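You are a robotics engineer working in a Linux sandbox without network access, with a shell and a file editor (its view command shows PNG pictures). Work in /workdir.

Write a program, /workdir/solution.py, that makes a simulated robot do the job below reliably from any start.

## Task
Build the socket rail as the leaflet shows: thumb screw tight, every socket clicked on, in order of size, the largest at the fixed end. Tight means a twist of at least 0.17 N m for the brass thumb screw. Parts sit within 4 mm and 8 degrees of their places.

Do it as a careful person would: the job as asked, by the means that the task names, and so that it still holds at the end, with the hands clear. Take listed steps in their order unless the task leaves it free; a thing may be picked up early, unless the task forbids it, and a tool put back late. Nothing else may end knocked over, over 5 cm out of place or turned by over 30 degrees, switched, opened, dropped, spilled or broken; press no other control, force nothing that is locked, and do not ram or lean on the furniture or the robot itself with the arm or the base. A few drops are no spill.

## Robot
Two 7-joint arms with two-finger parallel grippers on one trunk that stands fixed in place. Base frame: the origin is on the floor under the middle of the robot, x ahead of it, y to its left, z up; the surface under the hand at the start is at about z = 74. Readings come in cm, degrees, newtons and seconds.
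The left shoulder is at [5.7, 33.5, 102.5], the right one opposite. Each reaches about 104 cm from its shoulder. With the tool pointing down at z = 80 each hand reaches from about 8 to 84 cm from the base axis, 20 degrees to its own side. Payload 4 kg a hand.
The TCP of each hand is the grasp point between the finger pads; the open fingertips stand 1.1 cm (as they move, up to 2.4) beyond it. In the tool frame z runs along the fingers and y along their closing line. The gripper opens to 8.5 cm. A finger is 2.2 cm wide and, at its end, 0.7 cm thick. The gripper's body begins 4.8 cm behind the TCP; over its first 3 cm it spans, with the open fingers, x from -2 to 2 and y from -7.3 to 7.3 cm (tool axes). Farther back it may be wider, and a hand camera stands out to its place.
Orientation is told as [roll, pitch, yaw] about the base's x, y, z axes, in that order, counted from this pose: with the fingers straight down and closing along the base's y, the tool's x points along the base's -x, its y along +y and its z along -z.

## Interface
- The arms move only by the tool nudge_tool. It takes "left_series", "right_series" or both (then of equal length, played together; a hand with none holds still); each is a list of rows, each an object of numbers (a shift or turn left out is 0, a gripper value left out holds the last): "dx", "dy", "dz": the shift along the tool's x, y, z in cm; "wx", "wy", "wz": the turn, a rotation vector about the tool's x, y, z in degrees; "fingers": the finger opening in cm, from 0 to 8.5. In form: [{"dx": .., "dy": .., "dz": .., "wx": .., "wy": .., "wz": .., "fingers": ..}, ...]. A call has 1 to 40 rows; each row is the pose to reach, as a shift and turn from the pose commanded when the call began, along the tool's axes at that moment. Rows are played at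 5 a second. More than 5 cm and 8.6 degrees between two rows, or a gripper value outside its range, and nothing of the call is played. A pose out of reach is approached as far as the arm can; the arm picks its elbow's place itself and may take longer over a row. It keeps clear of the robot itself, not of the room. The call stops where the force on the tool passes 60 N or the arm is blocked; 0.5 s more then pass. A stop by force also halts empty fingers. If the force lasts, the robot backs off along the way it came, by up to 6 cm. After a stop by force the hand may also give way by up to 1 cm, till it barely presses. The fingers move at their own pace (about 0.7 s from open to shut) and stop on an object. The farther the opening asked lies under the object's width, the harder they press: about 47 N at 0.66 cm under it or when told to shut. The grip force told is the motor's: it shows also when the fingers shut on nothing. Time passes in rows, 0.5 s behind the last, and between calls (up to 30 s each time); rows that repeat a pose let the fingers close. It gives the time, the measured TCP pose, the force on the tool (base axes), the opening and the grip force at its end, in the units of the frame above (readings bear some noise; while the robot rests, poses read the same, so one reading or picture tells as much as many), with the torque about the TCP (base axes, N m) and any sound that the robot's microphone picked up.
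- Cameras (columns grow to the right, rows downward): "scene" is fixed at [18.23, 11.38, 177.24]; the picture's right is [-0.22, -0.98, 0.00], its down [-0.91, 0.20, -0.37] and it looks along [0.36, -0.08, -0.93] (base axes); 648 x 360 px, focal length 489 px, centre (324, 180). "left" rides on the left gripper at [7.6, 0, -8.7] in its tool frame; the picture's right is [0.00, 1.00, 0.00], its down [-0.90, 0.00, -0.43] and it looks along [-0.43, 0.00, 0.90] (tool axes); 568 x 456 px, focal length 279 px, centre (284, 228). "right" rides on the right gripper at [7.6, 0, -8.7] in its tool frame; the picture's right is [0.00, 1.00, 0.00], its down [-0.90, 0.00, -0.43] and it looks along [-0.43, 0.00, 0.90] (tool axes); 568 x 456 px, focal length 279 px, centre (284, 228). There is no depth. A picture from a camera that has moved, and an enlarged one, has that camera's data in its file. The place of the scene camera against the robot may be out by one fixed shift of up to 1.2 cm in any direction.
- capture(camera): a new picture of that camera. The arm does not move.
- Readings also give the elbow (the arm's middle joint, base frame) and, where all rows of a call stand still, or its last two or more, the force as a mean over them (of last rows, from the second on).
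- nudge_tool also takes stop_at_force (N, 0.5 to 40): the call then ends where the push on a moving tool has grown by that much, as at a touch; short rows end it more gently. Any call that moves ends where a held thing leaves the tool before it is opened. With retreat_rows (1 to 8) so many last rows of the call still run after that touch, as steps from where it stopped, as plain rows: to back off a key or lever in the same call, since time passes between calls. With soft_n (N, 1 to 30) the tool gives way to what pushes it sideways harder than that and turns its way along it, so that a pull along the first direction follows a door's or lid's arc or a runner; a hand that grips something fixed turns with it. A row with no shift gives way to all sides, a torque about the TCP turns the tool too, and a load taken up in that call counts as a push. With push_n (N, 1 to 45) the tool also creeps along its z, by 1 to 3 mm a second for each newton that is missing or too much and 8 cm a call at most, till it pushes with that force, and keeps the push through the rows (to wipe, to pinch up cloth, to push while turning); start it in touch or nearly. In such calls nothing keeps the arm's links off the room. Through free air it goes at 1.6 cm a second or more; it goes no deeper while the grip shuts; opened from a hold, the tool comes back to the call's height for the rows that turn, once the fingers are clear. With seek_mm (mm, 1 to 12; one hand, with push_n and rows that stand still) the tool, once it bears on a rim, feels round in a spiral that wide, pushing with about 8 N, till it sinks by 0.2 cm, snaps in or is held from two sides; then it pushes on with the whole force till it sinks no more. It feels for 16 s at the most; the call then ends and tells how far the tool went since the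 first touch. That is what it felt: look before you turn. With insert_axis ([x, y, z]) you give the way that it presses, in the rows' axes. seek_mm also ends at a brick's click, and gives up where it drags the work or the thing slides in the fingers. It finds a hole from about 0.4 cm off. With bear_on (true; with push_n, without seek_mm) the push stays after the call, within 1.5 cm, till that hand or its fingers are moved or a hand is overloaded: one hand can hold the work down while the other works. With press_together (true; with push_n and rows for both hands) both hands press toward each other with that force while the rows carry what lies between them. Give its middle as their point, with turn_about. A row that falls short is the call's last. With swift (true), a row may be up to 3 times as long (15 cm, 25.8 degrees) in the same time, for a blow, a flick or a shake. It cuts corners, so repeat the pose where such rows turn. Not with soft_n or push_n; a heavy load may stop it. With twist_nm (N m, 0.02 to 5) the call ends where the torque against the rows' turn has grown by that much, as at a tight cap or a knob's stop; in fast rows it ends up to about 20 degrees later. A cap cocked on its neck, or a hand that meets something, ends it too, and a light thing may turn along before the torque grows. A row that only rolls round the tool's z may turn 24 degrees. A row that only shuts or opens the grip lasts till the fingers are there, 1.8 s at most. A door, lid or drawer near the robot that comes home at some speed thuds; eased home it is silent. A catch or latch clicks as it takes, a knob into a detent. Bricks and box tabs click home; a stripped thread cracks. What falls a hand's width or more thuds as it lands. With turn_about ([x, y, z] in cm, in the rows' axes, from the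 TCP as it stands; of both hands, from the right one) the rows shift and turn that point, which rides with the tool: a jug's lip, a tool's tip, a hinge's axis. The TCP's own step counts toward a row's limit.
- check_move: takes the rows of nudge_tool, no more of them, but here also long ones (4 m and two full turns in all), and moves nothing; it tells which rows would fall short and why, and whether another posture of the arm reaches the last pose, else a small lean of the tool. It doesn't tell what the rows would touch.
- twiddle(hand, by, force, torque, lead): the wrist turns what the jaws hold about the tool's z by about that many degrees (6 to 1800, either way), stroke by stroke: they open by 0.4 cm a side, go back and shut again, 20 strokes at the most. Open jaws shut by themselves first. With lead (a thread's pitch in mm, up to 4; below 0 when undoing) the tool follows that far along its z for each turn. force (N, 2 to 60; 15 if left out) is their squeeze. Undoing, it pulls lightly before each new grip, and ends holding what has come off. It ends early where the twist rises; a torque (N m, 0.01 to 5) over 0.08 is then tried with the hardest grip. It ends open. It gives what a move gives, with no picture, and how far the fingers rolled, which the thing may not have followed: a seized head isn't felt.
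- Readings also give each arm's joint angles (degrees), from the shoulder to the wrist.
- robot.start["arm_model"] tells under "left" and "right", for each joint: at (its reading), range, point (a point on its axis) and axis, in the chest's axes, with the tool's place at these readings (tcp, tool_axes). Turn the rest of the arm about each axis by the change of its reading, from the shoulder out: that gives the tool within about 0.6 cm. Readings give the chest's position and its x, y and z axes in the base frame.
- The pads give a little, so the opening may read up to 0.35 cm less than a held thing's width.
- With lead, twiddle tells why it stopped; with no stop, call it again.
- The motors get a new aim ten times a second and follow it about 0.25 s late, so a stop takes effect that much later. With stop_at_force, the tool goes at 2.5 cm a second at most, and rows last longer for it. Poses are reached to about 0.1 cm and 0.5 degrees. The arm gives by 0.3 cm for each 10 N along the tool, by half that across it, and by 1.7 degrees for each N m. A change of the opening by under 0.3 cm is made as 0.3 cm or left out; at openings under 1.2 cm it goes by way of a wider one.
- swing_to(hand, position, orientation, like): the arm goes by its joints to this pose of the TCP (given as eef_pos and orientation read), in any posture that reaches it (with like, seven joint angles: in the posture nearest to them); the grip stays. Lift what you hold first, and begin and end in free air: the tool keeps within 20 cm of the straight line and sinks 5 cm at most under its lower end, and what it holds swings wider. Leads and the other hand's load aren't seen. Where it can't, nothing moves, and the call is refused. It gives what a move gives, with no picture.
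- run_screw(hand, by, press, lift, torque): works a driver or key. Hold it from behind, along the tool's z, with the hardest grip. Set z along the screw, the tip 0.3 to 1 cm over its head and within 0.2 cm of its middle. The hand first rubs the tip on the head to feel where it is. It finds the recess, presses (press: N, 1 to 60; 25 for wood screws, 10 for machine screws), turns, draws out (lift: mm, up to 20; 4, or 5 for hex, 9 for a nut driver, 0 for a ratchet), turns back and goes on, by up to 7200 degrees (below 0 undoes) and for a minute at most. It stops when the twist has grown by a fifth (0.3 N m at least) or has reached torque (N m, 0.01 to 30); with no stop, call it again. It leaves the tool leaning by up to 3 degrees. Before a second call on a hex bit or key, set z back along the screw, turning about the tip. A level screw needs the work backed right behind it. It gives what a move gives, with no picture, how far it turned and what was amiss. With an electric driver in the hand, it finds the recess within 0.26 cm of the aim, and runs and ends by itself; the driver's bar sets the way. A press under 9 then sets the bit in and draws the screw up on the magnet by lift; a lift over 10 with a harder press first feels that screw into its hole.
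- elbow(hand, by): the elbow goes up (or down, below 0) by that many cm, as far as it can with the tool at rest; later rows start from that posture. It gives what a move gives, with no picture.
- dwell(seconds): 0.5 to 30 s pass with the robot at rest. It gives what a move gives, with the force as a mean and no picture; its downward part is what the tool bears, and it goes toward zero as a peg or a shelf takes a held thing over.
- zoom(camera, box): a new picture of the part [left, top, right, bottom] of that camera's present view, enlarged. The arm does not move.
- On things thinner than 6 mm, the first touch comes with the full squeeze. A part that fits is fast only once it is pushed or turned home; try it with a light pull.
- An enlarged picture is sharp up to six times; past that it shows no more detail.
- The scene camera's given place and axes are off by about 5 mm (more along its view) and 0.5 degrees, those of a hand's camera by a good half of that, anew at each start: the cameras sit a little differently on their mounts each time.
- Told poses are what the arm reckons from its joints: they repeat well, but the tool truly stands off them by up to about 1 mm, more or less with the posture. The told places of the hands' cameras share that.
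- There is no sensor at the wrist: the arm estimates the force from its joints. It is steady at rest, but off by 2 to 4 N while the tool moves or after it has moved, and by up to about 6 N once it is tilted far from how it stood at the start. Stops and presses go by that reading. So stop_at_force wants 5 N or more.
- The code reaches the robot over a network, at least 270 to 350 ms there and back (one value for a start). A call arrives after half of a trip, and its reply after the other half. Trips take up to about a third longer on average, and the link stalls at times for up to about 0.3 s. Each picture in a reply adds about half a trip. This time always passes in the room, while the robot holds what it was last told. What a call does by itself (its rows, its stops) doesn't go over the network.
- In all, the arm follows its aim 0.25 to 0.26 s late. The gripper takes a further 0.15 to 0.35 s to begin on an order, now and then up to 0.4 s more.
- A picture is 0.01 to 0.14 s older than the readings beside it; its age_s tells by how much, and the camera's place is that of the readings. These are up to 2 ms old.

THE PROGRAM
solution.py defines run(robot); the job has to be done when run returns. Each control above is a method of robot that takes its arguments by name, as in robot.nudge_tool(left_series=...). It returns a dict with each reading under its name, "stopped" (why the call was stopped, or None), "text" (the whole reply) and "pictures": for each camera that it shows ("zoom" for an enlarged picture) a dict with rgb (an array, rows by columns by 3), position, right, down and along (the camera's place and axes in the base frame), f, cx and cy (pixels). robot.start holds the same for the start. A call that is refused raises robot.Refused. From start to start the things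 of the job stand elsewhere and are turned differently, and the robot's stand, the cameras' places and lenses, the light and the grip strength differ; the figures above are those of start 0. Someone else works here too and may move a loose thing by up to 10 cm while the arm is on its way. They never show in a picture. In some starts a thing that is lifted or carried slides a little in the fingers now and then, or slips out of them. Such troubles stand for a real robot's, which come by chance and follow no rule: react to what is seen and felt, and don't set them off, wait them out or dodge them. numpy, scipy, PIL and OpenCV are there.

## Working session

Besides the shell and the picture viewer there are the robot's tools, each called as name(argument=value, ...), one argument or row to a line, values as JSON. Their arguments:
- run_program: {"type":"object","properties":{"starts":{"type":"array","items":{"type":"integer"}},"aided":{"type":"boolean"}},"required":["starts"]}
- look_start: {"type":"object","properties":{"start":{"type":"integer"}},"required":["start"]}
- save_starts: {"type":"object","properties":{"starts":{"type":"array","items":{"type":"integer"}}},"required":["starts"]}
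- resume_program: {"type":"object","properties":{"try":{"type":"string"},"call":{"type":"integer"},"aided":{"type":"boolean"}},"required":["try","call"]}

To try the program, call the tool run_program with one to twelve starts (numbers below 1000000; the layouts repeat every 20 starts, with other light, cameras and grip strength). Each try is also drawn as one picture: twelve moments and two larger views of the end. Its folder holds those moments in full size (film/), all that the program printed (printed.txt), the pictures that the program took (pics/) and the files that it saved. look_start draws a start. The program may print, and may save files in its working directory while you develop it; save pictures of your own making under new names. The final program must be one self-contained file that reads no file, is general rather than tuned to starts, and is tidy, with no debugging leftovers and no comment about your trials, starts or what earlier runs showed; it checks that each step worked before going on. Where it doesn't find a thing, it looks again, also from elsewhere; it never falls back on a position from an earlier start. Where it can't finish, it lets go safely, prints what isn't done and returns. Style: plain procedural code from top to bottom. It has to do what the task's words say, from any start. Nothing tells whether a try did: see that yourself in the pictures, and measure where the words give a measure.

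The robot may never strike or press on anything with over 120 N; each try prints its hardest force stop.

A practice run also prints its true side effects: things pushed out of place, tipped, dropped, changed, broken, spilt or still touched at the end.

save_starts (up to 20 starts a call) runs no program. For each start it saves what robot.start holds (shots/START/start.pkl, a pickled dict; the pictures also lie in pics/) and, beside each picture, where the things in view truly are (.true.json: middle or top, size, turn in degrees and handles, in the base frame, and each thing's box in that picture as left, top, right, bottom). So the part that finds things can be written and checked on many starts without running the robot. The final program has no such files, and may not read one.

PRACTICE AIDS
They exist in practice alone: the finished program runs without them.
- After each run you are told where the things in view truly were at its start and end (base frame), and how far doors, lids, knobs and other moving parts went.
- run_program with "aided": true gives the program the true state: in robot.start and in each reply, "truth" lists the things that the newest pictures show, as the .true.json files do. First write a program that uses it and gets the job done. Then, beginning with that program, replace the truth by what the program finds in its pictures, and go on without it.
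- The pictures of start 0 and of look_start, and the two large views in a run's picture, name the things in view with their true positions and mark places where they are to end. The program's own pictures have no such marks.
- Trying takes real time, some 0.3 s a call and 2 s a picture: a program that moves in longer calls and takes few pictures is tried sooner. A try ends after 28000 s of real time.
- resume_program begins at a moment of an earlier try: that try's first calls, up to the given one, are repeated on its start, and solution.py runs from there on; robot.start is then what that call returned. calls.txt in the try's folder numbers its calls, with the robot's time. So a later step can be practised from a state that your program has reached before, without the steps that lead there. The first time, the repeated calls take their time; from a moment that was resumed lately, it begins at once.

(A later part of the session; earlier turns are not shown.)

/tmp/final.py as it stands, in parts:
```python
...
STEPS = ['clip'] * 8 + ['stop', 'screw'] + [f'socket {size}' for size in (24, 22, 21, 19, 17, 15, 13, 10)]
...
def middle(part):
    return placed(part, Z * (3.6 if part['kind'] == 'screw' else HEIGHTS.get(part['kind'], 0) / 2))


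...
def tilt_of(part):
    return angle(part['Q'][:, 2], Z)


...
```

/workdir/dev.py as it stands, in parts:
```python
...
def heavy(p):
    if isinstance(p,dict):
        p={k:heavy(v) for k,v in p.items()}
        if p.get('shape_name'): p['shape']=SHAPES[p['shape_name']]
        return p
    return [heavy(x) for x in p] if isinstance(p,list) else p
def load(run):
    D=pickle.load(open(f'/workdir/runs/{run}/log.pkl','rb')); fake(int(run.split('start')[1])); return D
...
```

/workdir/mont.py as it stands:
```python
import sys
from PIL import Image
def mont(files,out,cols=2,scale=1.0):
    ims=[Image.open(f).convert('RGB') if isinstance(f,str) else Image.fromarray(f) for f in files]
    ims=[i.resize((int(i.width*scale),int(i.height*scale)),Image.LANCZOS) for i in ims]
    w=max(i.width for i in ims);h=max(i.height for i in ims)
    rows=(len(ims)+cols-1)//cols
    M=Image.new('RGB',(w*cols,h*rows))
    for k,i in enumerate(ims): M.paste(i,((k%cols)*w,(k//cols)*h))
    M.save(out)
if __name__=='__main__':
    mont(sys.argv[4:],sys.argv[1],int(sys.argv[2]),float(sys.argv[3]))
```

run_program(
  starts=[427,448,469,493,515,536,557,578,600,624,659,663],
)

```text
start 427: the program ran to its end; ended at 2211 s after 941 calls; force stops 0; side effects: none; picture: runs/021_start427/film.png
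truly, at the start (base frame, cm): red rail clip middle [75.4, -2.0, 76.4], turned -92.0 degrees; red rail clip middle [66.9, -15.8, 76.4], turned -15.0 degrees; red rail clip middle [81.5, -29.8, 76.4], turned 24.0 degrees; red rail clip middle [65.6, -30.8, 76.4], turned 11.0 degrees; red rail clip middle [65.6, 3.0, 76.4], turned 36.0 degrees; red rail clip middle [79.0, -13.2, 76.4], turned 105.0 degrees; red rail clip middle [67.7, -38.6, 76.4], turned -143.0 degrees; red rail clip middle [80.1, -40.1, 76.1], turned 113.0 degrees; black rail stop middle [47.8, -26.3, 75.4], turned 98.0 degrees; twenty-four millimetre impact socket middle [68.7, 21.4, 77.1], turned -1.0 degrees; twenty-two millimetre impact socket middle [74.3, 10.8, 77.1], turned -93.0 degrees; twenty-one millimetre impact socket middle [72.5, 32.2, 76.7], turned -133.0 degrees; nineteen millimetre impact socket middle [67.2, 15.1, 77.1], turned -90.0 degrees; seventeen millimetre impact socket middle [71.0, 42.4, 75.3], turned 50.0 degrees; fifteen millimetre impact socket middle [73.8, 15.1, 77.1], turned -90.0 degrees; thirteen millimetre impact socket middle [69.1, 9.4, 76.4], turned 25.0 degrees
truly, at the end (base frame, cm): red rail clip middle [59.2, -5.0, 77.1], turned -90.0 degrees; red rail clip middle [59.2, 10.3, 77.1], turned 90.0 degrees; red rail clip middle [59.2, -12.7, 77.1], turned 90.0 degrees; red rail clip middle [59.2, -8.8, 77.1], turned 90.0 degrees; black rail stop middle [59.3, -15.9, 77.0], turned -90.0 degrees; twenty-four millimetre impact socket middle [59.2, 14.1, 79.0], turned -91.0 degrees; twenty-two millimetre impact socket middle [59.2, 10.3, 79.0], turned 91.0 degrees; twenty-one millimetre impact socket middle [59.2, 6.5, 79.1], turned 178.0 degrees; nineteen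 millimetre impact socket middle [59.3, 2.7, 79.0], turned 178.0 degrees; seventeen millimetre impact socket middle [59.2, -1.2, 79.0], turned -88.0 degrees; fifteen millimetre impact socket middle [59.2, -5.0, 79.0], turned -178.0 degrees; thirteen millimetre impact socket middle [59.2, -8.8, 79.0], turned -89.0 degrees; ten millimetre impact socket middle [59.2, -12.7, 79.0], turned -87.0 degrees; brass thumb screw middle [59.3, -15.9, 77.7], turned 101.0 degrees
clip: the fingers closed to 0.0 cm on the clip
stop: the right arm has no clear way
screw: the screw is not where it was
The socket rail is built.
calls 941 views 155 cpu 50 {'swing_to': [226.0, 513.0, 865.0], 'zoom': [147.0, 90.0, 0.0], 'capture': [8.0, 5.0, 0.0], 'nudge_tool': [447.0, 888.0, 960.0], 'nudge_tool+push': [110.0, 705.0, 257.0], 'twiddle': [3.0, 217.0, 129.0]}

start 448: the program ran to its end; ended at 2198 s after 937 calls; force stops 0; side effects: none; picture: runs/021_start448/film.png
truly, at the start (base frame, cm): red rail clip middle [65.4, -9.0, 76.4], turned -118.0 degrees; red rail clip middle [64.6, -20.9, 76.4], turned 176.0 degrees; red rail clip middle [80.7, -28.1, 76.4], turned -117.0 degrees; red rail clip middle [70.4, -32.7, 76.4], turned 171.0 degrees; red rail clip middle [72.9, -3.8, 76.4], turned 95.0 degrees; red rail clip middle [78.4, -18.8, 76.4], turned -51.0 degrees; red rail clip middle [65.6, -38.8, 76.4], turned -150.0 degrees; red rail clip middle [82.2, -36.3, 76.4], turned -156.0 degrees; black rail stop middle [51.7, -12.2, 76.3], turned 156.0 degrees; twenty-four millimetre impact socket middle [64.2, 23.4, 77.1], turned -157.0 degrees; twenty-two millimetre impact socket middle [71.5, 6.9, 77.1], turned 78.0 degrees; twenty-one millimetre impact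 socket middle [72.6, 26.6, 76.7], turned -32.0 degrees; nineteen millimetre impact socket middle [65.3, 15.3, 76.6], turned 76.0 degrees; seventeen millimetre impact socket middle [67.2, 28.3, 77.1], turned -90.0 degrees; fifteen millimetre impact socket middle [77.8, 15.5, 76.4], turned 122.0 degrees; thirteen millimetre impact socket middle [65.8, 9.5, 76.4], turned 46.0 degrees
truly, at the end (base frame, cm): red rail clip middle [59.3, 2.8, 77.1], turned -90.0 degrees; red rail clip middle [59.3, -8.6, 77.1], turned -90.0 degrees; red rail clip middle [59.3, -4.8, 77.1], turned 90.0 degrees; red rail clip middle [59.3, -12.5, 77.1], turned -90.0 degrees; black rail stop middle [59.3, -15.8, 77.0], turned 90.0 degrees; twenty-four millimetre impact socket middle [59.3, 14.2, 79.0], turned 93.0 degrees; twenty-two millimetre impact socket middle [59.3, 10.4, 79.0], turned 0.0 degrees; twenty-one millimetre impact socket middle [59.3, 6.6, 79.0], turned 179.0 degrees; nineteen millimetre impact socket middle [59.3, 2.8, 79.0], turned 91.0 degrees; seventeen millimetre impact socket middle [59.3, -1.0, 79.0], turned -177.0 degrees; fifteen millimetre impact socket middle [59.3, -4.8, 79.0], turned 0.0 degrees; thirteen millimetre impact socket middle [59.3, -8.6, 79.0], turned -2.0 degrees; ten millimetre impact socket middle [59.3, -12.5, 79.0], turned -90.0 degrees; brass thumb screw middle [59.3, -15.9, 77.7], turned -18.0 degrees
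The socket rail is built.
calls 937 views 145 cpu 48 {'swing_to': [223.0, 493.0, 826.0], 'zoom': [137.0, 92.0, 0.0], 'capture': [8.0, 5.0, 0.0], 'nudge_tool': [443.0, 883.0, 952.0], 'nudge_tool+push': [123.0, 848.0, 290.0], 'twiddle': [3.0, 187.0, 130.0]}

start 469: the program ran to its end; ended at 2022 s after 859 calls; force stops 0; side effects: none; picture: runs/021_start469/film.png
truly, at the start (base frame, cm): red rail clip middle [61.5, -5.9, 76.4], turned 81.0 degrees; red rail clip middle [74.6, -5.1, 76.4], turned -177.0 degrees; red rail clip middle [73.9, -34.7, 76.4], turned -144.0 degrees; red rail clip middle [62.6, -37.2, 76.4], turned 67.0 degrees; red rail clip middle [69.5, 1.9, 76.4], turned 157.0 degrees; red rail clip middle [67.6, -25.0, 76.4], turned 20.0 degrees; red rail clip middle [73.8, -26.8, 76.4], turned -8.0 degrees; red rail clip middle [60.4, -27.7, 76.4], turned 28.0 degrees; black rail stop middle [57.1, -35.3, 76.3], turned -151.0 degrees; twenty-four millimetre impact socket middle [62.2, 21.7, 77.1], turned -90.0 degrees; twenty-two millimetre impact socket middle [72.1, 10.6, 77.1], turned 173.0 degrees; twenty-one millimetre impact socket middle [68.0, 37.9, 75.6], turned 51.0 degrees; nineteen millimetre impact socket middle [60.5, 15.6, 76.6], turned 147.0 degrees; seventeen millimetre impact socket middle [60.0, 29.2, 76.5], turned 93.0 degrees; fifteen millimetre impact socket middle [68.8, 15.1, 77.1], turned -90.0 degrees; thirteen millimetre impact socket middle [58.8, 9.4, 76.4], turned 67.0 degrees
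truly, at the end (base frame, cm): red rail clip middle [54.2, 2.7, 77.1], turned 90.0 degrees; red rail clip middle [54.3, -12.6, 77.1], turned 89.0 degrees; red rail clip middle [54.2, -1.1, 77.1], turned 90.0 degrees; red rail clip middle [54.2, -8.8, 77.1], turned 90.0 degrees; red rail clip middle [54.2, -4.9, 77.1], turned -90.0 degrees; black rail stop middle [54.2, -15.8, 77.0], turned -91.0 degrees; twenty-four millimetre impact socket middle [54.2, 14.2, 79.0], turned -179.0 degrees; twenty-two millimetre impact socket middle [54.2, 10.4, 79.0], turned -88.0 degrees; twenty-one millimetre impact socket middle [54.2, 6.5, 79.0], turned -177.0 degrees; nineteen millimetre impact socket middle [54.2, 2.7, 79.0], turned 179.0 degrees; seventeen millimetre impact socket middle [54.2, -1.1, 79.0], turned 93.0 degrees; fifteen millimetre impact socket middle [54.2, -4.9, 79.0], turned -179.0 degrees; thirteen millimetre impact socket middle [58.8, 9.3, 76.4], turned 158.0 degrees; ten millimetre impact socket middle [69.5, 24.1, 76.3], turned -163.0 degrees; brass thumb screw middle [54.2, -15.9, 77.7], turned -77.0 degrees
screw: the screw is not where it was
socket 13: there is no way to take the socket 13
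socket 13: there is no way to take the socket 13
socket 13: there is no way to take the socket 13
socket 13: there is no way to take the socket 13
socket 13: there is no way to take the socket 17
socket 13: there is no way to take the socket 17
socket 13: there is no way to take the socket 17
socket 13: there is no way to take the socket 17
socket 13: there is no way to take the socket 17
Not mounted: socket 13, socket 10
calls 859 views 163 cpu 81 {'swing_to': [229.0, 485.0, 865.0], 'zoom': [155.0, 121.0, 0.0], 'capture': [8.0, 8.0, 0.0], 'nudge_tool': [374.0, 825.0, 812.0], 'nudge_tool+push': [90.0, 624.0, 214.0], 'twiddle': [3.0, 220.0, 131.0]}

start 493: the program ran to its end; ended at 2402 s after 1065 calls; force stops 0; side effects: none; picture: runs/021_start493/film.png
truly, at the start (base frame, cm): red rail clip middle [71.3, -1.8, 76.4], turned -179.0 degrees; red rail clip middle [62.2, -14.7, 76.4], turned -134.0 degrees; red rail clip middle [66.5, -30.7, 76.4], turned 27.0 degrees; red rail clip middle [74.1, -28.6, 76.4], turned 27.0 degrees; red rail clip middle [66.0, -5.6, 76.4], turned -15.0 degrees; red rail clip middle [69.9, -18.3, 76.4], turned 26.0 degrees; red rail clip middle [61.6, -36.1, 76.4], turned -90.0 degrees; red rail clip middle [67.7, -40.8, 75.2], turned -174.0 degrees; black rail stop middle [55.0, -26.9, 76.3], turned 177.0 degrees; twenty-four millimetre impact socket middle [63.6, 24.4, 77.1], turned 47.0 degrees; twenty-two millimetre impact socket middle [70.9, 7.2, 77.1], turned 42.0 degrees; twenty-one millimetre impact socket middle [73.2, 31.7, 76.7], turned 90.0 degrees; nineteen millimetre impact socket middle [60.4, 16.1, 76.6], turned 1.0 degrees; seventeen millimetre impact socket middle [59.4, 31.8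, 76.5], turned -92.0 degrees; fifteen millimetre impact socket middle [67.6, 17.3, 76.4], turned -130.0 degrees; thirteen millimetre impact socket middle [61.1, 4.0, 76.4], turned 142.0 degrees
truly, at the end (base frame, cm): red rail clip middle [54.2, -12.7, 77.1], turned 90.0 degrees; red rail clip middle [54.2, 6.5, 77.1], turned -90.0 degrees; red rail clip middle [54.2, 10.3, 77.1], turned 90.0 degrees; red rail clip middle [54.2, -4.9, 77.1], turned 90.0 degrees; red rail clip middle [54.2, 2.7, 77.1], turned -90.0 degrees; red rail clip middle [54.2, -8.7, 77.1], turned 90.0 degrees; red rail clip middle [54.2, -1.1, 77.1], turned -90.0 degrees; red rail clip middle [54.2, 14.1, 77.1], turned -90.0 degrees; black rail stop middle [54.3, -16.0, 77.0], turned -90.0 degrees; twenty-four millimetre impact socket middle [54.2, 14.1, 79.0], turned 1.0 degrees; twenty-two millimetre impact socket middle [54.2, 10.3, 79.0], turned 3.0 degrees; twenty-one millimetre impact socket middle [54.2, 6.5, 79.0], turned 1.0 degrees; nineteen millimetre impact socket middle [54.2, 2.7, 79.0], turned 90.0 degrees; seventeen millimetre impact socket middle [54.2, -1.1, 79.0], turned 88.0 degrees; fifteen millimetre impact socket middle [54.2, -4.9, 79.0], turned 0.0 degrees; thirteen millimetre impact socket middle [54.2, -8.7, 79.0], turned -1.0 degrees
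clip: the fingers closed to 0.0 cm on the clip
socket 22: the socket 22 slipped out of the fingers
socket 21: the socket 21 slipped out of the fingers
socket 10: the socket 10 slipped out of the fingers
The socket rail is built.
calls 1065 views 188 cpu 63 {'swing_to': [281.0, 612.0, 1039.0], 'zoom': [164.0, 90.0, 0.0], 'capture': [24.0, 13.0, 0.0], 'nudge_tool': [480.0, 901.0, 982.0], 'nudge_tool+push': [110.0, 672.0, 249.0], 'twiddle': [3.0, 195.0, 132.0], 'dwell': [3.0, 6.0, 5.0]}

start 515: the program ran to its end; ended at 2721 s after 1234 calls; force stops 1, the hardest at 60 N; side effects: none; picture: runs/021_start515/film.png
truly, at the start (base frame, cm): red rail clip middle [64.5, -15.9, 76.4], turned -78.0 degrees; red rail clip middle [76.9, -7.8, 76.4], turned 160.0 degrees; red rail clip middle [64.0, -26.3, 76.4], turned 13.0 degrees; red rail clip middle [70.0, -36.7, 76.4], turned -101.0 degrees; red rail clip middle [78.7, -16.7, 76.4], turned -3.0 degrees; red rail clip middle [67.5, -3.6, 76.4], turned -134.0 degrees; red rail clip middle [82.5, -29.7, 76.4], turned 121.0 degrees; red rail clip middle [77.0, -33.8, 76.4], turned 65.0 degrees; black rail stop middle [47.8, -20.0, 75.1], turned -7.0 degrees; twenty-four millimetre impact socket middle [66.1, 25.5, 77.1], turned -54.0 degrees; twenty-two millimetre impact socket middle [75.3, 5.8, 77.1], turned -33.0 degrees; twenty-one millimetre impact socket middle [74.5, 27.2, 76.7], turned -84.0 degrees; nineteen millimetre impact socket middle [68.5, 13.5, 76.6], turned 36.0 degrees; seventeen millimetre impact socket middle [70.1, 34.3, 76.0], turned 107.0 degrees; fifteen millimetre impact socket middle [73.8, 15.1, 77.1], turned -90.0 degrees; thirteen millimetre impact socket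 middle [63.5, 5.5, 76.4], turned 88.0 degrees
truly, at the end (base frame, cm): red rail clip middle [59.4, -1.2, 77.1], turned -90.0 degrees; red rail clip middle [59.3, -8.9, 77.1], turned 90.0 degrees; red rail clip middle [59.3, 14.0, 77.1], turned 90.0 degrees; red rail clip middle [59.3, 2.6, 77.1], turned -90.0 degrees; red rail clip middle [59.3, -5.1, 77.1], turned -90.0 degrees; red rail clip middle [59.3, 10.2, 77.1], turned -90.0 degrees; red rail clip middle [59.3, -12.8, 77.1], turned 90.0 degrees; red rail clip middle [59.3, 6.4, 77.1], turned 90.0 degrees; black rail stop middle [59.3, -16.0, 77.0], turned -90.0 degrees; twenty-four millimetre impact socket middle [59.3, 14.0, 79.0], turned 177.0 degrees; twenty-two millimetre impact socket middle [59.3, 10.2, 79.0], turned 1.0 degrees; twenty-one millimetre impact socket middle [59.3, 6.4, 79.0], turned 89.0 degrees; nineteen millimetre impact socket middle [59.3, 2.6, 79.0], turned 3.0 degrees; seventeen millimetre impact socket middle [59.4, -1.2, 79.0], turned 93.0 degrees; fifteen millimetre impact socket middle [59.3, -5.1, 79.0], turned -178.0 degrees; thirteen millimetre impact socket middle [59.3, -8.9, 79.0], turned 93.0 degrees
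clip: the clip slipped out of the fingers
screw: the screw slipped out of the fingers
screw: the screw slipped out of the fingers
socket 15: the socket 15 slipped out of the fingers
socket 13: the socket 13 does not drop over its stud
socket 10: the socket 10 slipped out of the fingers
socket 10: the right arm fell short: stopped (right hand): the held thing left the tool; the commanded pose is now the measured one
The socket rail is built.
calls 1234 views 203 cpu 62 {'swing_to': [303.0, 671.0, 1106.0], 'zoom': [187.0, 103.0, 0.0], 'capture': [16.0, 9.0, 0.0], 'nudge_tool': [555.0, 1028.0, 1144.0], 'dwell': [5.0, 6.0, 9.0], 'nudge_tool+push': [165.0, 957.0, 340.0], 'twiddle': [3.0, 210.0, 131.0]}

start 536: the program ran to its end; ended at 1891 s after 853 calls; force stops 0; side effects: none; picture: runs/021_start536/film.png
truly, at the start (base frame, cm): red rail clip middle [73.0, -4.6, 76.4], turned -71.0 degrees; red rail clip middle [74.6, -21.4, 76.4], turned 75.0 degrees; red rail clip middle [70.4, -40.5, 75.9], turned 90.0 degrees; red rail clip middle [62.7, -39.1, 76.4], turned 36.0 degrees; red rail clip middle [60.5, 1.8, 76.4], turned 42.0 degrees; red rail clip middle [63.3, -4.9, 76.4], turned 0.0 degrees; red rail clip middle [75.8, -33.2, 76.4], turned 143.0 degrees; red rail clip middle [69.7, -26.5, 76.4], turned -106.0 degrees; black rail stop middle [52.6, -25.1, 76.3], turned -169.0 degrees; twenty-four millimetre impact socket middle [59.7, 22.9, 77.1], turned 13.0 degrees; twenty-two millimetre impact socket middle [73.1, 10.6, 77.1], turned 107.0 degrees; twenty-one millimetre impact socket middle [72.6, 34.4, 76.1], turned 102.0 degrees; nineteen millimetre impact socket middle [62.2, 15.1, 77.1], turned -90.0 degrees; seventeen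 millimetre impact socket middle [66.4, 31.3, 76.5], turned 90.0 degrees; fifteen millimetre impact socket middle [68.8, 15.1, 77.1], turned -90.0 degrees; thirteen millimetre impact socket middle [63.6, 10.6, 76.4], turned 144.0 degrees
truly, at the end (base frame, cm): red rail clip middle [54.2, -8.8, 77.1], turned 90.0 degrees; red rail clip middle [54.2, -12.7, 77.1], turned 90.0 degrees; red rail clip middle [54.2, -5.0, 77.1], turned 90.0 degrees; red rail clip middle [54.3, 2.6, 77.1], turned 90.0 degrees; red rail clip middle [54.4, 14.0, 77.1], turned 90.0 degrees; red rail clip middle [54.2, 10.2, 77.1], turned -90.0 degrees; red rail clip middle [54.2, 6.4, 77.1], turned 90.0 degrees; red rail clip middle [54.2, -1.2, 77.1], turned -90.0 degrees; black rail stop middle [54.2, -16.0, 77.0], turned -90.0 degrees; twenty-four millimetre impact socket middle [54.4, 14.0, 79.0], turned -88.0 degrees; twenty-two millimetre impact socket middle [54.2, 10.2, 79.0], turned 179.0 degrees; twenty-one millimetre impact socket middle [54.2, 6.4, 79.0], turned 92.0 degrees; nineteen millimetre impact socket middle [54.3, 2.6, 79.0], turned -180.0 degrees; seventeen millimetre impact socket middle [54.2, -1.2, 79.0], turned 89.0 degrees; fifteen millimetre impact socket middle [54.2, -5.0, 79.0], turned -179.0 degrees; thirteen millimetre impact socket middle [54.2, -8.8, 79.0], turned 90.0 degrees
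screw: the screw is not where it was
The socket rail is built.
calls 853 views 141 cpu 47 {'swing_to': [202.0, 433.0, 709.0], 'zoom': [133.0, 76.0, 0.0], 'capture': [8.0, 5.0, 0.0], 'nudge_tool': [414.0, 835.0, 844.0], 'nudge_tool+push': [93.0, 611.0, 207.0], 'twiddle': [3.0, 215.0, 131.0]}

start 557: the program ran to its end; ended at 2109 s after 931 calls; force stops 0; side effects: none; picture: runs/021_start557/film.png
truly, at the start (base frame, cm): red rail clip middle [74.6, 8.9, 76.4], turned 83.0 degrees; red rail clip middle [68.4, 1.8, 76.4], turned -116.0 degrees; red rail clip middle [67.5, -25.9, 76.4], turned -69.0 degrees; red rail clip middle [58.6, -35.6, 76.0], turned 130.0 degrees; red rail clip middle [59.9, -13.6, 76.4], turned 80.0 degrees; red rail clip middle [64.6, -19.7, 76.4], turned 132.0 degrees; red rail clip middle [74.4, -26.7, 76.4], turned -84.0 degrees; red rail clip middle [67.3, -35.6, 75.7], turned 0.0 degrees; black rail stop middle [49.8, -18.6, 76.3], turned -113.0 degrees; twenty-four millimetre impact socket middle [62.2, 26.7, 77.1], turned -90.0 degrees; twenty-two millimetre impact socket middle [71.5, 14.3, 77.1], turned -79.0 degrees; twenty-one millimetre impact socket middle [69.6, 36.9, 76.7], turned -45.0 degrees; nineteen millimetre impact socket middle [59.7, 19.0, 76.6], turned 130.0 degrees; seventeen millimetre impact socket middle [60.2, 37.6, 76.5], turned 77.0 degrees; fifteen millimetre impact socket middle [64.5, 19.3, 76.4], turned -72.0 degrees; thirteen millimetre impact socket middle [61.7, 10.8, 76.4], turned -104.0 degrees
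truly, at the end (base frame, cm): red rail clip middle [54.2, -7.6, 77.1], turned 91.0 degrees; red rail clip middle [54.2, 19.1, 77.1], turned -90.0 degrees; red rail clip middle [54.2, -3.7, 77.1], turned 90.0 degrees; black rail stop middle [54.2, -10.9, 77.0], turned -90.0 degrees; twenty-four millimetre impact socket middle [54.2, 19.1, 79.0], turned -177.0 degrees; twenty-two millimetre impact socket middle [54.2, 15.3, 79.0], turned -2.0 degrees; twenty-one millimetre impact socket middle [54.2, 11.5, 79.0], turned 93.0 degrees; nineteen millimetre impact socket middle [54.2, 7.7, 79.0], turned 92.0 degrees; seventeen millimetre impact socket middle [54.2, 3.9, 79.0], turned 89.0 degrees; fifteen millimetre impact socket middle [54.2, 0.1, 79.0], turned 1.0 degrees; thirteen millimetre impact socket middle [54.2, -3.7, 79.0], turned -1.0 degrees; ten millimetre impact socket middle [54.2, -7.6, 79.0], turned 94.0 degrees; brass thumb screw middle [54.2, -10.9, 77.7], turned 97.0 degrees
The socket rail is built.
calls 931 views 144 cpu 48 {'swing_to': [218.0, 457.0, 767.0], 'zoom': [136.0, 79.0, 0.0], 'capture': [8.0, 5.0, 0.0], 'nudge_tool': [455.0, 977.0, 959.0], 'nudge_tool+push': [111.0, 730.0, 254.0], 'twiddle': [3.0, 218.0, 130.0]}

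start 578: the program ran to its end; ended at 2342 s after 1044 calls; force stops 1, the hardest at 60 N; side effects: none; picture: runs/021_start578/film.png
truly, at the start (base frame, cm): red rail clip middle [65.2, -11.3, 76.4], turned -63.0 degrees; red rail clip middle [72.2, 3.1, 76.4], turned -171.0 degrees; red rail clip middle [69.7, -17.9, 76.4], turned -136.0 degrees; red rail clip middle [68.0, -27.6, 76.4], turned 122.0 degrees; red rail clip middle [78.3, 16.1, 76.4], turned -178.0 degrees; red rail clip middle [68.6, -2.6, 76.4], turned 12.0 degrees; red rail clip middle [78.8, -28.0, 76.4], turned -119.0 degrees; red rail clip middle [84.1, -19.1, 75.9], turned 6.0 degrees; black rail stop middle [62.1, -22.2, 76.3], turned -127.0 degrees; twenty-four millimetre impact socket middle [67.2, 31.7, 77.1], turned -90.0 degrees; twenty-two millimetre impact socket middle [78.2, 22.9, 77.1], turned 92.0 degrees; twenty-one millimetre impact socket middle [76.1, 38.0, 76.7], turned 173.0 degrees; nineteen millimetre impact socket middle [68.5, 26.5, 76.6], turned -40.0 degrees; seventeen millimetre impact socket middle [67.2, 38.3, 77.1], turned -90.0 degrees; fifteen millimetre impact socket middle [73.8, 25.1, 77.1], turned -90.0 degrees; thirteen millimetre impact socket middle [69.2, 15.7, 76.4], turned 180.0 degrees
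truly, at the end (base frame, cm): red rail clip middle [59.4, 12.7, 77.1], turned -90.0 degrees; red rail clip middle [59.3, 8.9, 77.1], turned 90.0 degrees; red rail clip middle [59.3, 20.3, 77.1], turned -90.0 degrees; red rail clip middle [59.3, 16.5, 77.1], turned 90.0 degrees; red rail clip middle [59.3, 1.3, 77.1], turned 90.0 degrees; red rail clip middle [59.3, 24.1, 77.1], turned 90.0 degrees; red rail clip middle [59.3, 5.1, 77.1], turned -90.0 degrees; red rail clip middle [59.3, -2.5, 77.1], turned -90.0 degrees; black rail stop middle [59.3, -6.0, 77.0], turned -90.0 degrees; twenty-four millimetre impact socket middle [59.3, 24.1, 79.0], turned 179.0 degrees; twenty-two millimetre impact socket middle [59.3, 20.3, 79.0], turned 2.0 degrees; twenty-one millimetre impact socket middle [59.3, 16.5, 79.0], turned 89.0 degrees; nineteen millimetre impact socket middle [59.4, 12.7, 79.0], turned 88.0 degrees; seventeen millimetre impact socket middle [59.3, 8.9, 79.0], turned -178.0 degrees; fifteen millimetre impact socket middle [59.3, 5.1, 79.0], turned 178.0 degrees; thirteen millimetre impact socket middle [59.3, 1.3, 79.0], turned 1.0 degrees
screw: the screw is not where it was
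socket 24: the fingers closed to 0.0 cm on the socket 24
The socket rail is built.
calls 1044 views 169 cpu 52 {'swing_to': [252.0, 532.0, 919.0], 'zoom': [153.0, 94.0, 0.0], 'capture': [16.0, 10.0, 0.0], 'nudge_tool': [481.0, 1054.0, 1000.0], 'nudge_tool+push': [139.0, 836.0, 293.0], 'twiddle': [3.0, 236.0, 130.0]}

start 600: the program ran to its end; ended at 2343 s after 1043 calls; force stops 0; side effects: none; picture: runs/021_start600/film.png
truly, at the start (base frame, cm): red rail clip middle [65.8, -2.1, 76.4], turned -4.0 degrees; red rail clip middle [72.9, 0.2, 76.4], turned 50.0 degrees; red rail clip middle [68.4, -36.6, 75.2], turned -107.0 degrees; red rail clip middle [59.8, -31.2, 76.4], turned 52.0 degrees; red rail clip middle [62.3, -13.0, 76.4], turned -149.0 degrees; red rail clip middle [63.7, 3.9, 76.4], turned -110.0 degrees; red rail clip middle [70.1, -28.3, 76.4], turned -80.0 degrees; red rail clip middle [78.8, -29.5, 76.0], turned -173.0 degrees; black rail stop middle [45.9, -7.0, 76.3], turned -133.0 degrees; twenty-four millimetre impact socket middle [62.2, 26.7, 77.1], turned -90.0 degrees; twenty-two millimetre impact socket middle [70.1, 8.3, 77.1], turned -36.0 degrees; twenty-one millimetre impact socket middle [69.9, 35.8, 76.7], turned -134.0 degrees; nineteen millimetre impact socket middle [62.2, 20.1, 77.1], turned -90.0 degrees; seventeen millimetre impact socket middle [60.8, 39.6, 75.3], turned -12.0 degrees; fifteen millimetre impact socket middle [68.8, 20.1, 77.1], turned -90.0 degrees; thirteen millimetre impact socket middle [60.7, 10.9, 76.4], turned -70.0 degrees
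truly, at the end (base frame, cm): red rail clip middle [54.3, 15.2, 77.1], turned -90.0 degrees; red rail clip middle [54.2, -3.8, 77.1], turned 90.0 degrees; red rail clip middle [54.3, 11.4, 77.1], turned -90.0 degrees; red rail clip middle [54.2, 0.0, 77.1], turned -90.0 degrees; red rail clip middle [54.2, -7.7, 77.1], turned -91.0 degrees; black rail stop middle [54.3, -11.0, 77.0], turned -90.0 degrees; twenty-four millimetre impact socket middle [54.3, 19.1, 79.0], turned -178.0 degrees; twenty-two millimetre impact socket middle [54.3, 15.2, 79.0], turned -89.0 degrees; twenty-one millimetre impact socket middle [54.3, 11.4, 79.0], turned 92.0 degrees; nineteen millimetre impact socket middle [54.2, 7.6, 79.0], turned 90.0 degrees; seventeen millimetre impact socket middle [54.2, 3.8, 79.0], turned 91.0 degrees; fifteen millimetre impact socket middle [54.2, 0.0, 79.0], turned -179.0 degrees; thirteen millimetre impact socket middle [54.2, -3.8, 79.0], turned -1.0 degrees; ten millimetre impact socket middle [54.2, -7.8, 79.0], turned -3.0 degrees; brass thumb screw middle [54.3, -10.9, 77.7], turned 50.0 degrees
screw: the screw slipped out of the fingers
socket 19: the socket 19 does not sit in the fingers as it should
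socket 13: the socket 13 does not show at its place
The socket rail is built.
calls 1043 views 171 cpu 57 {'swing_to': [242.0, 521.0, 883.0], 'zoom': [163.0, 95.0, 0.0], 'capture': [8.0, 5.0, 0.0], 'nudge_tool': [469.0, 932.0, 987.0], 'dwell': [2.0, 2.0, 4.0], 'nudge_tool+push': [156.0, 967.0, 342.0], 'twiddle': [3.0, 217.0, 131.0]}

start 624: the program ran to its end; ended at 2550 s after 1145 calls; force stops 0; side effects: none; picture: runs/021_start624/film.png
truly, at the start (base frame, cm): red rail clip middle [73.6, -13.9, 76.4], turned -131.0 degrees; red rail clip middle [67.0, 2.5, 76.4], turned -64.0 degrees; red rail clip middle [58.8, -20.8, 76.4], turned -39.0 degrees; red rail clip middle [65.4, -28.7, 76.4], turned 139.0 degrees; red rail clip middle [74.4, 0.3, 76.4], turned -139.0 degrees; red rail clip middle [61.0, 3.8, 76.4], turned -55.0 degrees; red rail clip middle [68.4, -17.7, 76.4], turned -90.0 degrees; red rail clip middle [72.8, -25.4, 76.4], turned -126.0 degrees; black rail stop middle [56.3, -32.4, 75.4], turned 22.0 degrees; twenty-four millimetre impact socket middle [60.9, 34.0, 77.1], turned -11.0 degrees; twenty-two millimetre impact socket middle [66.8, 13.6, 77.1], turned 9.0 degrees; twenty-one millimetre impact socket middle [70.2, 40.3, 76.7], turned -45.0 degrees; nineteen millimetre impact socket middle [60.0, 25.9, 76.6], turned -105.0 degrees; seventeen millimetre impact socket middle [58.8, 40.9, 76.5], turned 33.0 degrees; fifteen millimetre impact socket middle [68.8, 27.8, 76.4], turned -81.0 degrees; thirteen millimetre impact socket middle [59.3, 17.5, 76.4], turned -12.0 degrees
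truly, at the end (base frame, cm): red rail clip middle [54.2, 1.4, 77.1], turned -90.0 degrees; red rail clip middle [54.3, 9.0, 77.1], turned -90.0 degrees; red rail clip middle [54.2, 20.4, 77.1], turned -90.0 degrees; red rail clip middle [54.3, 16.6, 77.1], turned 90.0 degrees; red rail clip middle [54.2, -2.4, 77.1], turned -90.0 degrees; red rail clip middle [54.2, 5.2, 77.1], turned -90.0 degrees; red rail clip middle [54.3, 12.8, 77.1], turned -90.0 degrees; red rail clip middle [54.2, 24.2, 77.1], turned -90.0 degrees; black rail stop middle [54.2, -5.8, 77.0], turned -90.0 degrees; twenty-four millimetre impact socket middle [54.2, 24.2, 79.0], turned -91.0 degrees; twenty-two millimetre impact socket middle [54.2, 20.4, 79.0], turned -90.0 degrees; twenty-one millimetre impact socket middle [54.3, 16.6, 79.0], turned -178.0 degrees; nineteen millimetre impact socket middle [54.3, 12.8, 79.0], turned 93.0 degrees; seventeen millimetre impact socket middle [54.3, 9.0, 79.0], turned 179.0 degrees; fifteen millimetre impact socket middle [54.2, 5.2, 79.0], turned -177.0 degrees; thirteen millimetre impact socket middle [54.2, 1.4, 79.0], turned 1.0 degrees
clip: the fingers closed to 0.0 cm on the clip
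socket 17: the socket 17 slipped out of the fingers
socket 10: the socket 10 slipped out of the fingers
socket 10: the socket 10 slipped out of the fingers
The socket rail is built.
calls 1145 views 184 cpu 58 {'swing_to': [286.0, 617.0, 1028.0], 'zoom': [176.0, 100.0, 0.0], 'capture': [8.0, 7.0, 0.0], 'nudge_tool': [534.0, 1068.0, 1095.0], 'nudge_tool+push': [135.0, 821.0, 297.0], 'twiddle': [3.0, 235.0, 130.0], 'dwell': [3.0, 4.0, 6.0]}

start 659: the program ran to its end; ended at 2342 s after 1069 calls; force stops 0; side effects: none; picture: runs/021_start659/film.png
truly, at the start (base frame, cm): red rail clip middle [59.4, 4.9, 76.4], turned -15.0 degrees; red rail clip middle [69.0, -1.8, 76.4], turned 77.0 degrees; red rail clip middle [61.4, -28.4, 76.4], turned 160.0 degrees; red rail clip middle [74.4, -35.1, 76.1], turned -58.0 degrees; red rail clip middle [64.4, 11.8, 76.4], turned 96.0 degrees; red rail clip middle [60.4, -14.5, 76.4], turned -83.0 degrees; red rail clip middle [81.4, -23.4, 75.1], turned 93.0 degrees; red rail clip middle [67.8, -24.0, 76.4], turned -75.0 degrees; black rail stop middle [55.0, -23.0, 76.3], turned 139.0 degrees; twenty-four millimetre impact socket middle [60.1, 27.7, 77.1], turned -99.0 degrees; twenty-two millimetre impact socket middle [70.8, 11.6, 77.1], turned -177.0 degrees; twenty-one millimetre impact socket middle [67.1, 39.8, 76.1], turned 47.0 degrees; nineteen millimetre impact socket middle [62.2, 20.1, 77.1], turned -90.0 degrees; seventeen millimetre impact socket middle [60.5, 35.8, 76.5], turned 78.0 degrees; fifteen millimetre impact socket middle [72.9, 17.8, 76.4], turned 5.0 degrees; thirteen millimetre impact socket middle [59.9, 10.8, 76.4], turned 176.0 degrees
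truly, at the end (base frame, cm): red rail clip middle [54.3, 15.3, 77.1], turned -89.0 degrees; red rail clip middle [54.2, 11.5, 77.1], turned 90.0 degrees; red rail clip middle [54.2, -3.7, 77.1], turned -90.0 degrees; red rail clip middle [54.2, 0.1, 77.1], turned 90.0 degrees; red rail clip middle [54.2, 7.7, 77.1], turned -90.0 degrees; red rail clip middle [54.2, -7.5, 77.1], turned -91.0 degrees; red rail clip middle [54.2, 3.9, 77.1], turned -90.0 degrees; black rail stop middle [54.2, -11.0, 77.0], turned 90.0 degrees; twenty-four millimetre impact socket middle [54.3, 19.1, 79.0], turned -177.0 degrees; twenty-two millimetre impact socket middle [54.3, 15.3, 79.0], turned -176.0 degrees; twenty-one millimetre impact socket middle [54.2, 11.5, 79.0], turned 92.0 degrees; nineteen millimetre impact socket middle [54.2, 7.7, 79.0], turned -178.0 degrees; seventeen millimetre impact socket middle [54.2, 3.9, 79.0], turned 89.0 degrees; fifteen millimetre impact socket middle [54.2, 0.1, 79.0], turned 90.0 degrees; thirteen millimetre impact socket middle [54.2, -3.7, 79.0], turned 2.0 degrees; ten millimetre impact socket middle [54.2, -7.5, 79.0], turned -3.0 degrees
clip: the clip slipped out of the fingers
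stop: the stop slipped out of the fingers
socket 17: the socket 17 slipped out of the fingers
The socket rail is built.
calls 1069 views 173 cpu 56 {'swing_to': [255.0, 561.0, 934.0], 'zoom': [165.0, 92.0, 0.0], 'capture': [8.0, 5.0, 0.0], 'nudge_tool': [499.0, 982.0, 1000.0], 'dwell': [3.0, 3.0, 5.0], 'nudge_tool+push': [136.0, 779.0, 276.0], 'twiddle': [3.0, 223.0, 132.0]}

start 663: the program ran to its end; ended at 2423 s after 1103 calls; force stops 0; side effects: none; picture: runs/021_start663/film.png
truly, at the start (base frame, cm): red rail clip middle [66.3, -19.9, 76.4], turned 120.0 degrees; red rail clip middle [70.9, -29.2, 76.4], turned 61.0 degrees; red rail clip middle [64.5, -39.5, 76.4], turned -55.0 degrees; red rail clip middle [74.6, -38.9, 76.4], turned -166.0 degrees; red rail clip middle [63.3, -7.8, 76.4], turned -15.0 degrees; red rail clip middle [73.3, -8.5, 76.4], turned 31.0 degrees; red rail clip middle [58.7, -38.3, 76.4], turned -77.0 degrees; red rail clip middle [58.8, -44.1, 76.4], turned 124.0 degrees; black rail stop middle [42.7, -15.7, 75.4], turned 72.0 degrees; twenty-four millimetre impact socket middle [62.2, 16.7, 77.1], turned -90.0 degrees; twenty-two millimetre impact socket middle [65.3, 2.5, 77.1], turned -26.0 degrees; twenty-one millimetre impact socket middle [72.1, 25.6, 76.7], turned -9.0 degrees; nineteen millimetre impact socket middle [59.3, 10.8, 76.6], turned 38.0 degrees; seventeen millimetre impact socket middle [63.3, 26.9, 76.5], turned -38.0 degrees; fifteen millimetre impact socket middle [68.8, 10.1, 77.1], turned -90.0 degrees; thirteen millimetre impact socket middle [58.6, 4.8, 76.4], turned 0.0 degrees
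truly, at the end (base frame, cm): red rail clip middle [54.3, -9.9, 77.1], turned 90.0 degrees; red rail clip middle [54.3, -6.0, 77.1], turned 90.0 degrees; red rail clip middle [54.3, -2.2, 77.1], turned -90.0 degrees; red rail clip middle [54.3, 9.2, 77.1], turned -90.0 degrees; red rail clip middle [54.3, 5.4, 77.1], turned -90.0 degrees; red rail clip middle [54.3, -17.7, 77.1], turned 90.0 degrees; red rail clip middle [54.3, -13.8, 77.1], turned -90.0 degrees; red rail clip middle [54.3, 1.6, 77.1], turned 90.0 degrees; black rail stop middle [54.3, -21.0, 77.0], turned 90.0 degrees; twenty-four millimetre impact socket middle [54.3, 9.2, 79.0], turned -178.0 degrees; twenty-two millimetre impact socket middle [54.3, 5.4, 79.0], turned -87.0 degrees; twenty-one millimetre impact socket middle [54.3, 1.6, 79.0], turned 91.0 degrees; nineteen millimetre impact socket middle [54.3, -2.2, 79.0], turned 90.0 degrees; seventeen millimetre impact socket middle [54.3, -6.0, 79.0], turned 93.0 degrees; fifteen millimetre impact socket middle [54.3, -9.9, 79.0], turned -87.0 degrees; thirteen millimetre impact socket middle [54.3, -13.8, 79.0], turned -91.0 degrees
socket 15: the fingers closed to 0.0 cm on the socket 15
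The socket rail is built.
calls 1103 views 175 cpu 54 {'swing_to': [254.0, 527.0, 894.0], 'zoom': [159.0, 93.0, 0.0], 'capture': [16.0, 9.0, 0.0], 'nudge_tool': [487.0, 980.0, 1009.0], 'nudge_tool+push': [184.0, 1192.0, 387.0], 'twiddle': [3.0, 223.0, 132.0]}
```

```bash
cd /workdir; awk '/> mount_socket #.* socket 13/{f=1} f' runs/021_start469/trace.txt | grep -v "^ *view" | cut -c1-200 | head -70
```

```text
> mount_socket #805 socket 13
 > plan_grip #805 right <socket 13 [58.76  9.42 76.4 ] t90 m0.78/0.00> {tilt 0}
  = None 0.0s
 > plan_grip #805 right <socket 13 [58.76  9.42 76.4 ] t90 m0.78/0.00> {tilt 0}
  = None 0.0s
 > make_handy #805 <socket 13 [58.76  9.42 76.4 ] t90 m0.78/0.00> right
  > plan_grip #805 left <socket 13 [58.76  9.42 76.4 ] t90 m0.78/0.00> {tilt 0}
   = None 0.1s
  > plan_grip #805 right <socket 13 [58.76  9.42 76.4 ] t90 m0.78/0.00> {tilt 0}
   = None 0.1s
  > plan_grip #805 left <socket 13 [58.76  9.42 76.4 ] t90 m0.78/0.00> {tilt 90}
   = None 0.2s
  > plan_grip #805 right <socket 13 [58.76  9.42 76.4 ] t90 m0.78/0.00> {tilt 90}
   = None 0.1s
  > plan_grip #805 left <socket 13 [58.76  9.42 76.4 ] t90 m0.78/0.00> {tilt None}
   = None 0.9s
  > plan_grip #805 right <socket 13 [58.76  9.42 76.4 ] t90 m0.78/0.00> {tilt None}
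   = None 0.5s
  > plan_grip #805 left <socket 13 [58.76  9.42 76.4 ] t90 m0.78/0.00> {tilt 0}
   = None 0.1s
  > plan_grip #805 right <socket 13 [58.76  9.42 76.4 ] t90 m0.78/0.00> {tilt 0}
   = None 0.1s
  > plan_grip #805 left <socket 13 [58.76  9.42 76.4 ] t90 m0.78/0.00> {tilt 90}
   = None 0.2s
  > plan_grip #805 right <socket 13 [58.76  9.42 76.4 ] t90 m0.78/0.00> {tilt 90}
   = None 0.1s
  > plan_grip #805 left <socket 13 [58.76  9.42 76.4 ] t90 m0.78/0.00> {tilt None}
   = None 0.9s
  > plan_grip #805 right <socket 13 [58.76  9.42 76.4 ] t90 m0.78/0.00> {tilt None}
   = None 0.5s
  !! there is no way to take the socket 13
 !! there is no way to take the socket 13
> make_safe #805
> look_at #805 [54.1  -4.83 79.13]
 =
> take_stock #812
> mount_socket #812 socket 13
 > plan_grip #812 right <socket 13 [58.76  9.42 76.4 ] t90 m0.78/0.00> {tilt 0}
  = None 0.0s
 > plan_grip #812 right <socket 13 [58.76  9.42 76.4 ] t90 m0.78/0.00> {tilt 0}
  = None 0.0s
 > make_handy #812 <socket 13 [58.76  9.42 76.4 ] t90 m0.78/0.00> right
  > plan_grip #812 left <socket 13 [58.76  9.42 76.4 ] t90 m0.78/0.00> {tilt 0}
   = None 0.1s
  > plan_grip #812 right <socket 13 [58.76  9.42 76.4 ] t90 m0.78/0.00> {tilt 0}
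   = None 0.1s
  > plan_grip #812 left <socket 13 [58.76  9.42 76.4 ] t90 m0.78/0.00> {tilt 90}
   = None 0.2s
  > plan_grip #812 right <socket 13 [58.76  9.42 76.4 ] t90 m0.78/0.00> {tilt 90}
   = None 0.1s
  > plan_grip #812 left <socket 13 [58.76  9.42 76.4 ] t90 m0.78/0.00> {tilt None}
   = None 0.9s
  > plan_grip #812 right <socket 13 [58.76  9.42 76.4 ] t90 m0.78/0.00> {tilt None}
   = None 0.5s
  > plan_grip #812 left <socket 13 [58.76  9.42 76.4 ] t90 m0.78/0.00> {tilt 0}
   = None 0.1s
  > plan_grip #812 right <socket 13 [58.76  9.42 76.4 ] t90 m0.78/0.00> {tilt 0}
   = None 0.1s
  > plan_grip #812 left <socket 13 [58.76  9.42 76.4 ] t90 m0.78/0.00> {tilt 90}
   = None 0.2s
  > plan_grip #812 right <socket 13 [58.76  9.42 76.4 ] t90 m0.78/0.00> {tilt 90}
   = None 0.1s
  > plan_grip #812 left <socket 13 [58.76  9.42 76.4 ] t90 m0.78/0.00> {tilt None}
   = None 0.9s
  > plan_grip #812 right <socket 13 [58.76  9.42 76.4 ] t90 m0.78/0.00> {tilt None}
   = None 0.5s
  !! there is no way to take the socket 13
 !! there is no way to take the socket 13
> make_safe #812
> look_at #812 [54.1  -4.83 79.13]
```

View /workdir/runs/021_start469/film.png

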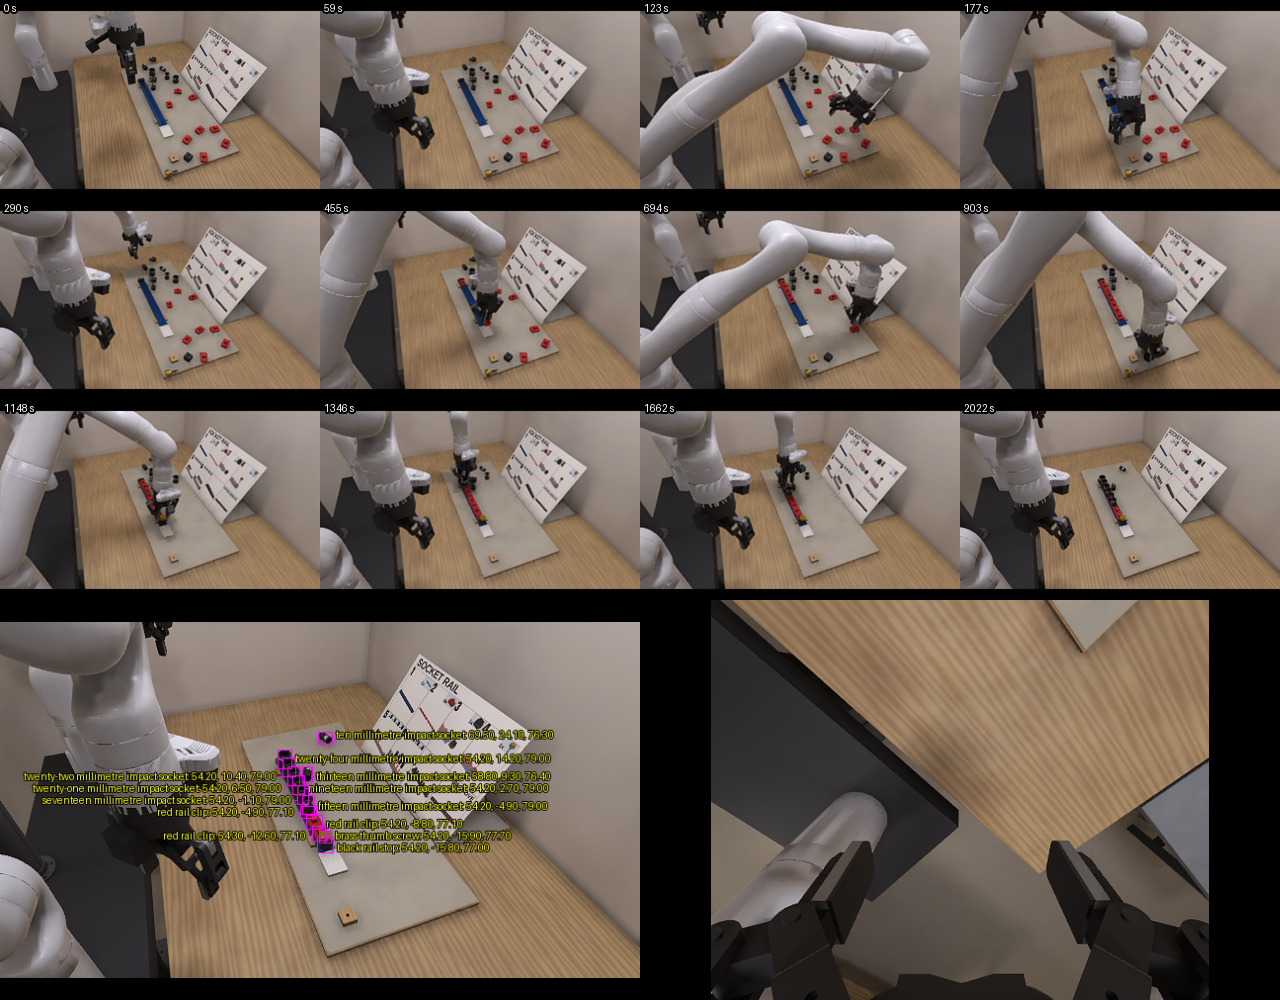

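```bash
cd /workdir && cat > t47.py <<'E'
exec(open('dev.py').read())
D=load('021_start469'); N=D['notes']
last=None
for r in N:
    if r['f'] in('look_at','set_down','survey') and 'after' in r:
        P=heavy(r['after']['parts']); c=Counter(p['name'] for p in P+heavy(r['after']['mounted']))
        s={k:v for k,v in (c-Counter(STEPS)).items() if k!='lump'}
        if s!=last: print(r['f'],r['n'],r['v0'],r['v1'],r['a'] and r['a'][0] if r['f']=='look_at' else '',s,[(p['name'],middle(p).round(2).tolist(),round(tilt_of(p)),round(p.get('match',0),2)) for p in P if p['name'] in s])
        last=s
E
python t47.py; grep -n "look_at" -A4 runs/021_start469/trace.txt | grep -v view | cut -c1-260 | grep -n "socket 13" | head
```

```text
survey 26 12 12  {} []
look_at 149 65 68 [58.36  8.54 77.32] {'socket 13': 1} [('socket 13', [58.76, 9.42, 76.4], 90, np.float64(0.78)), ('socket 13', [58.76, 9.42, 76.4], 90, np.float64(0.78))]
look_at 826 148 151 [54.1  -4.83 79.13] {'socket 17': 1, 'socket 13': 1} [('socket 17', [54.12, -1.14, 79.07], 0, np.float64(0.75)), ('socket 13', [58.76, 9.42, 76.4], 90, np.float64(0.78)), ('socket 13', [58.76, 9.42, 76.4], 90, np.float64(0.78))]
34:106-  = <socket 13 [58.76  9.42 76.4 ] t90 m0.78/0.00> <socket 13 [58.76  9.42 76.4 ] t90 m0.78/0.00>
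```

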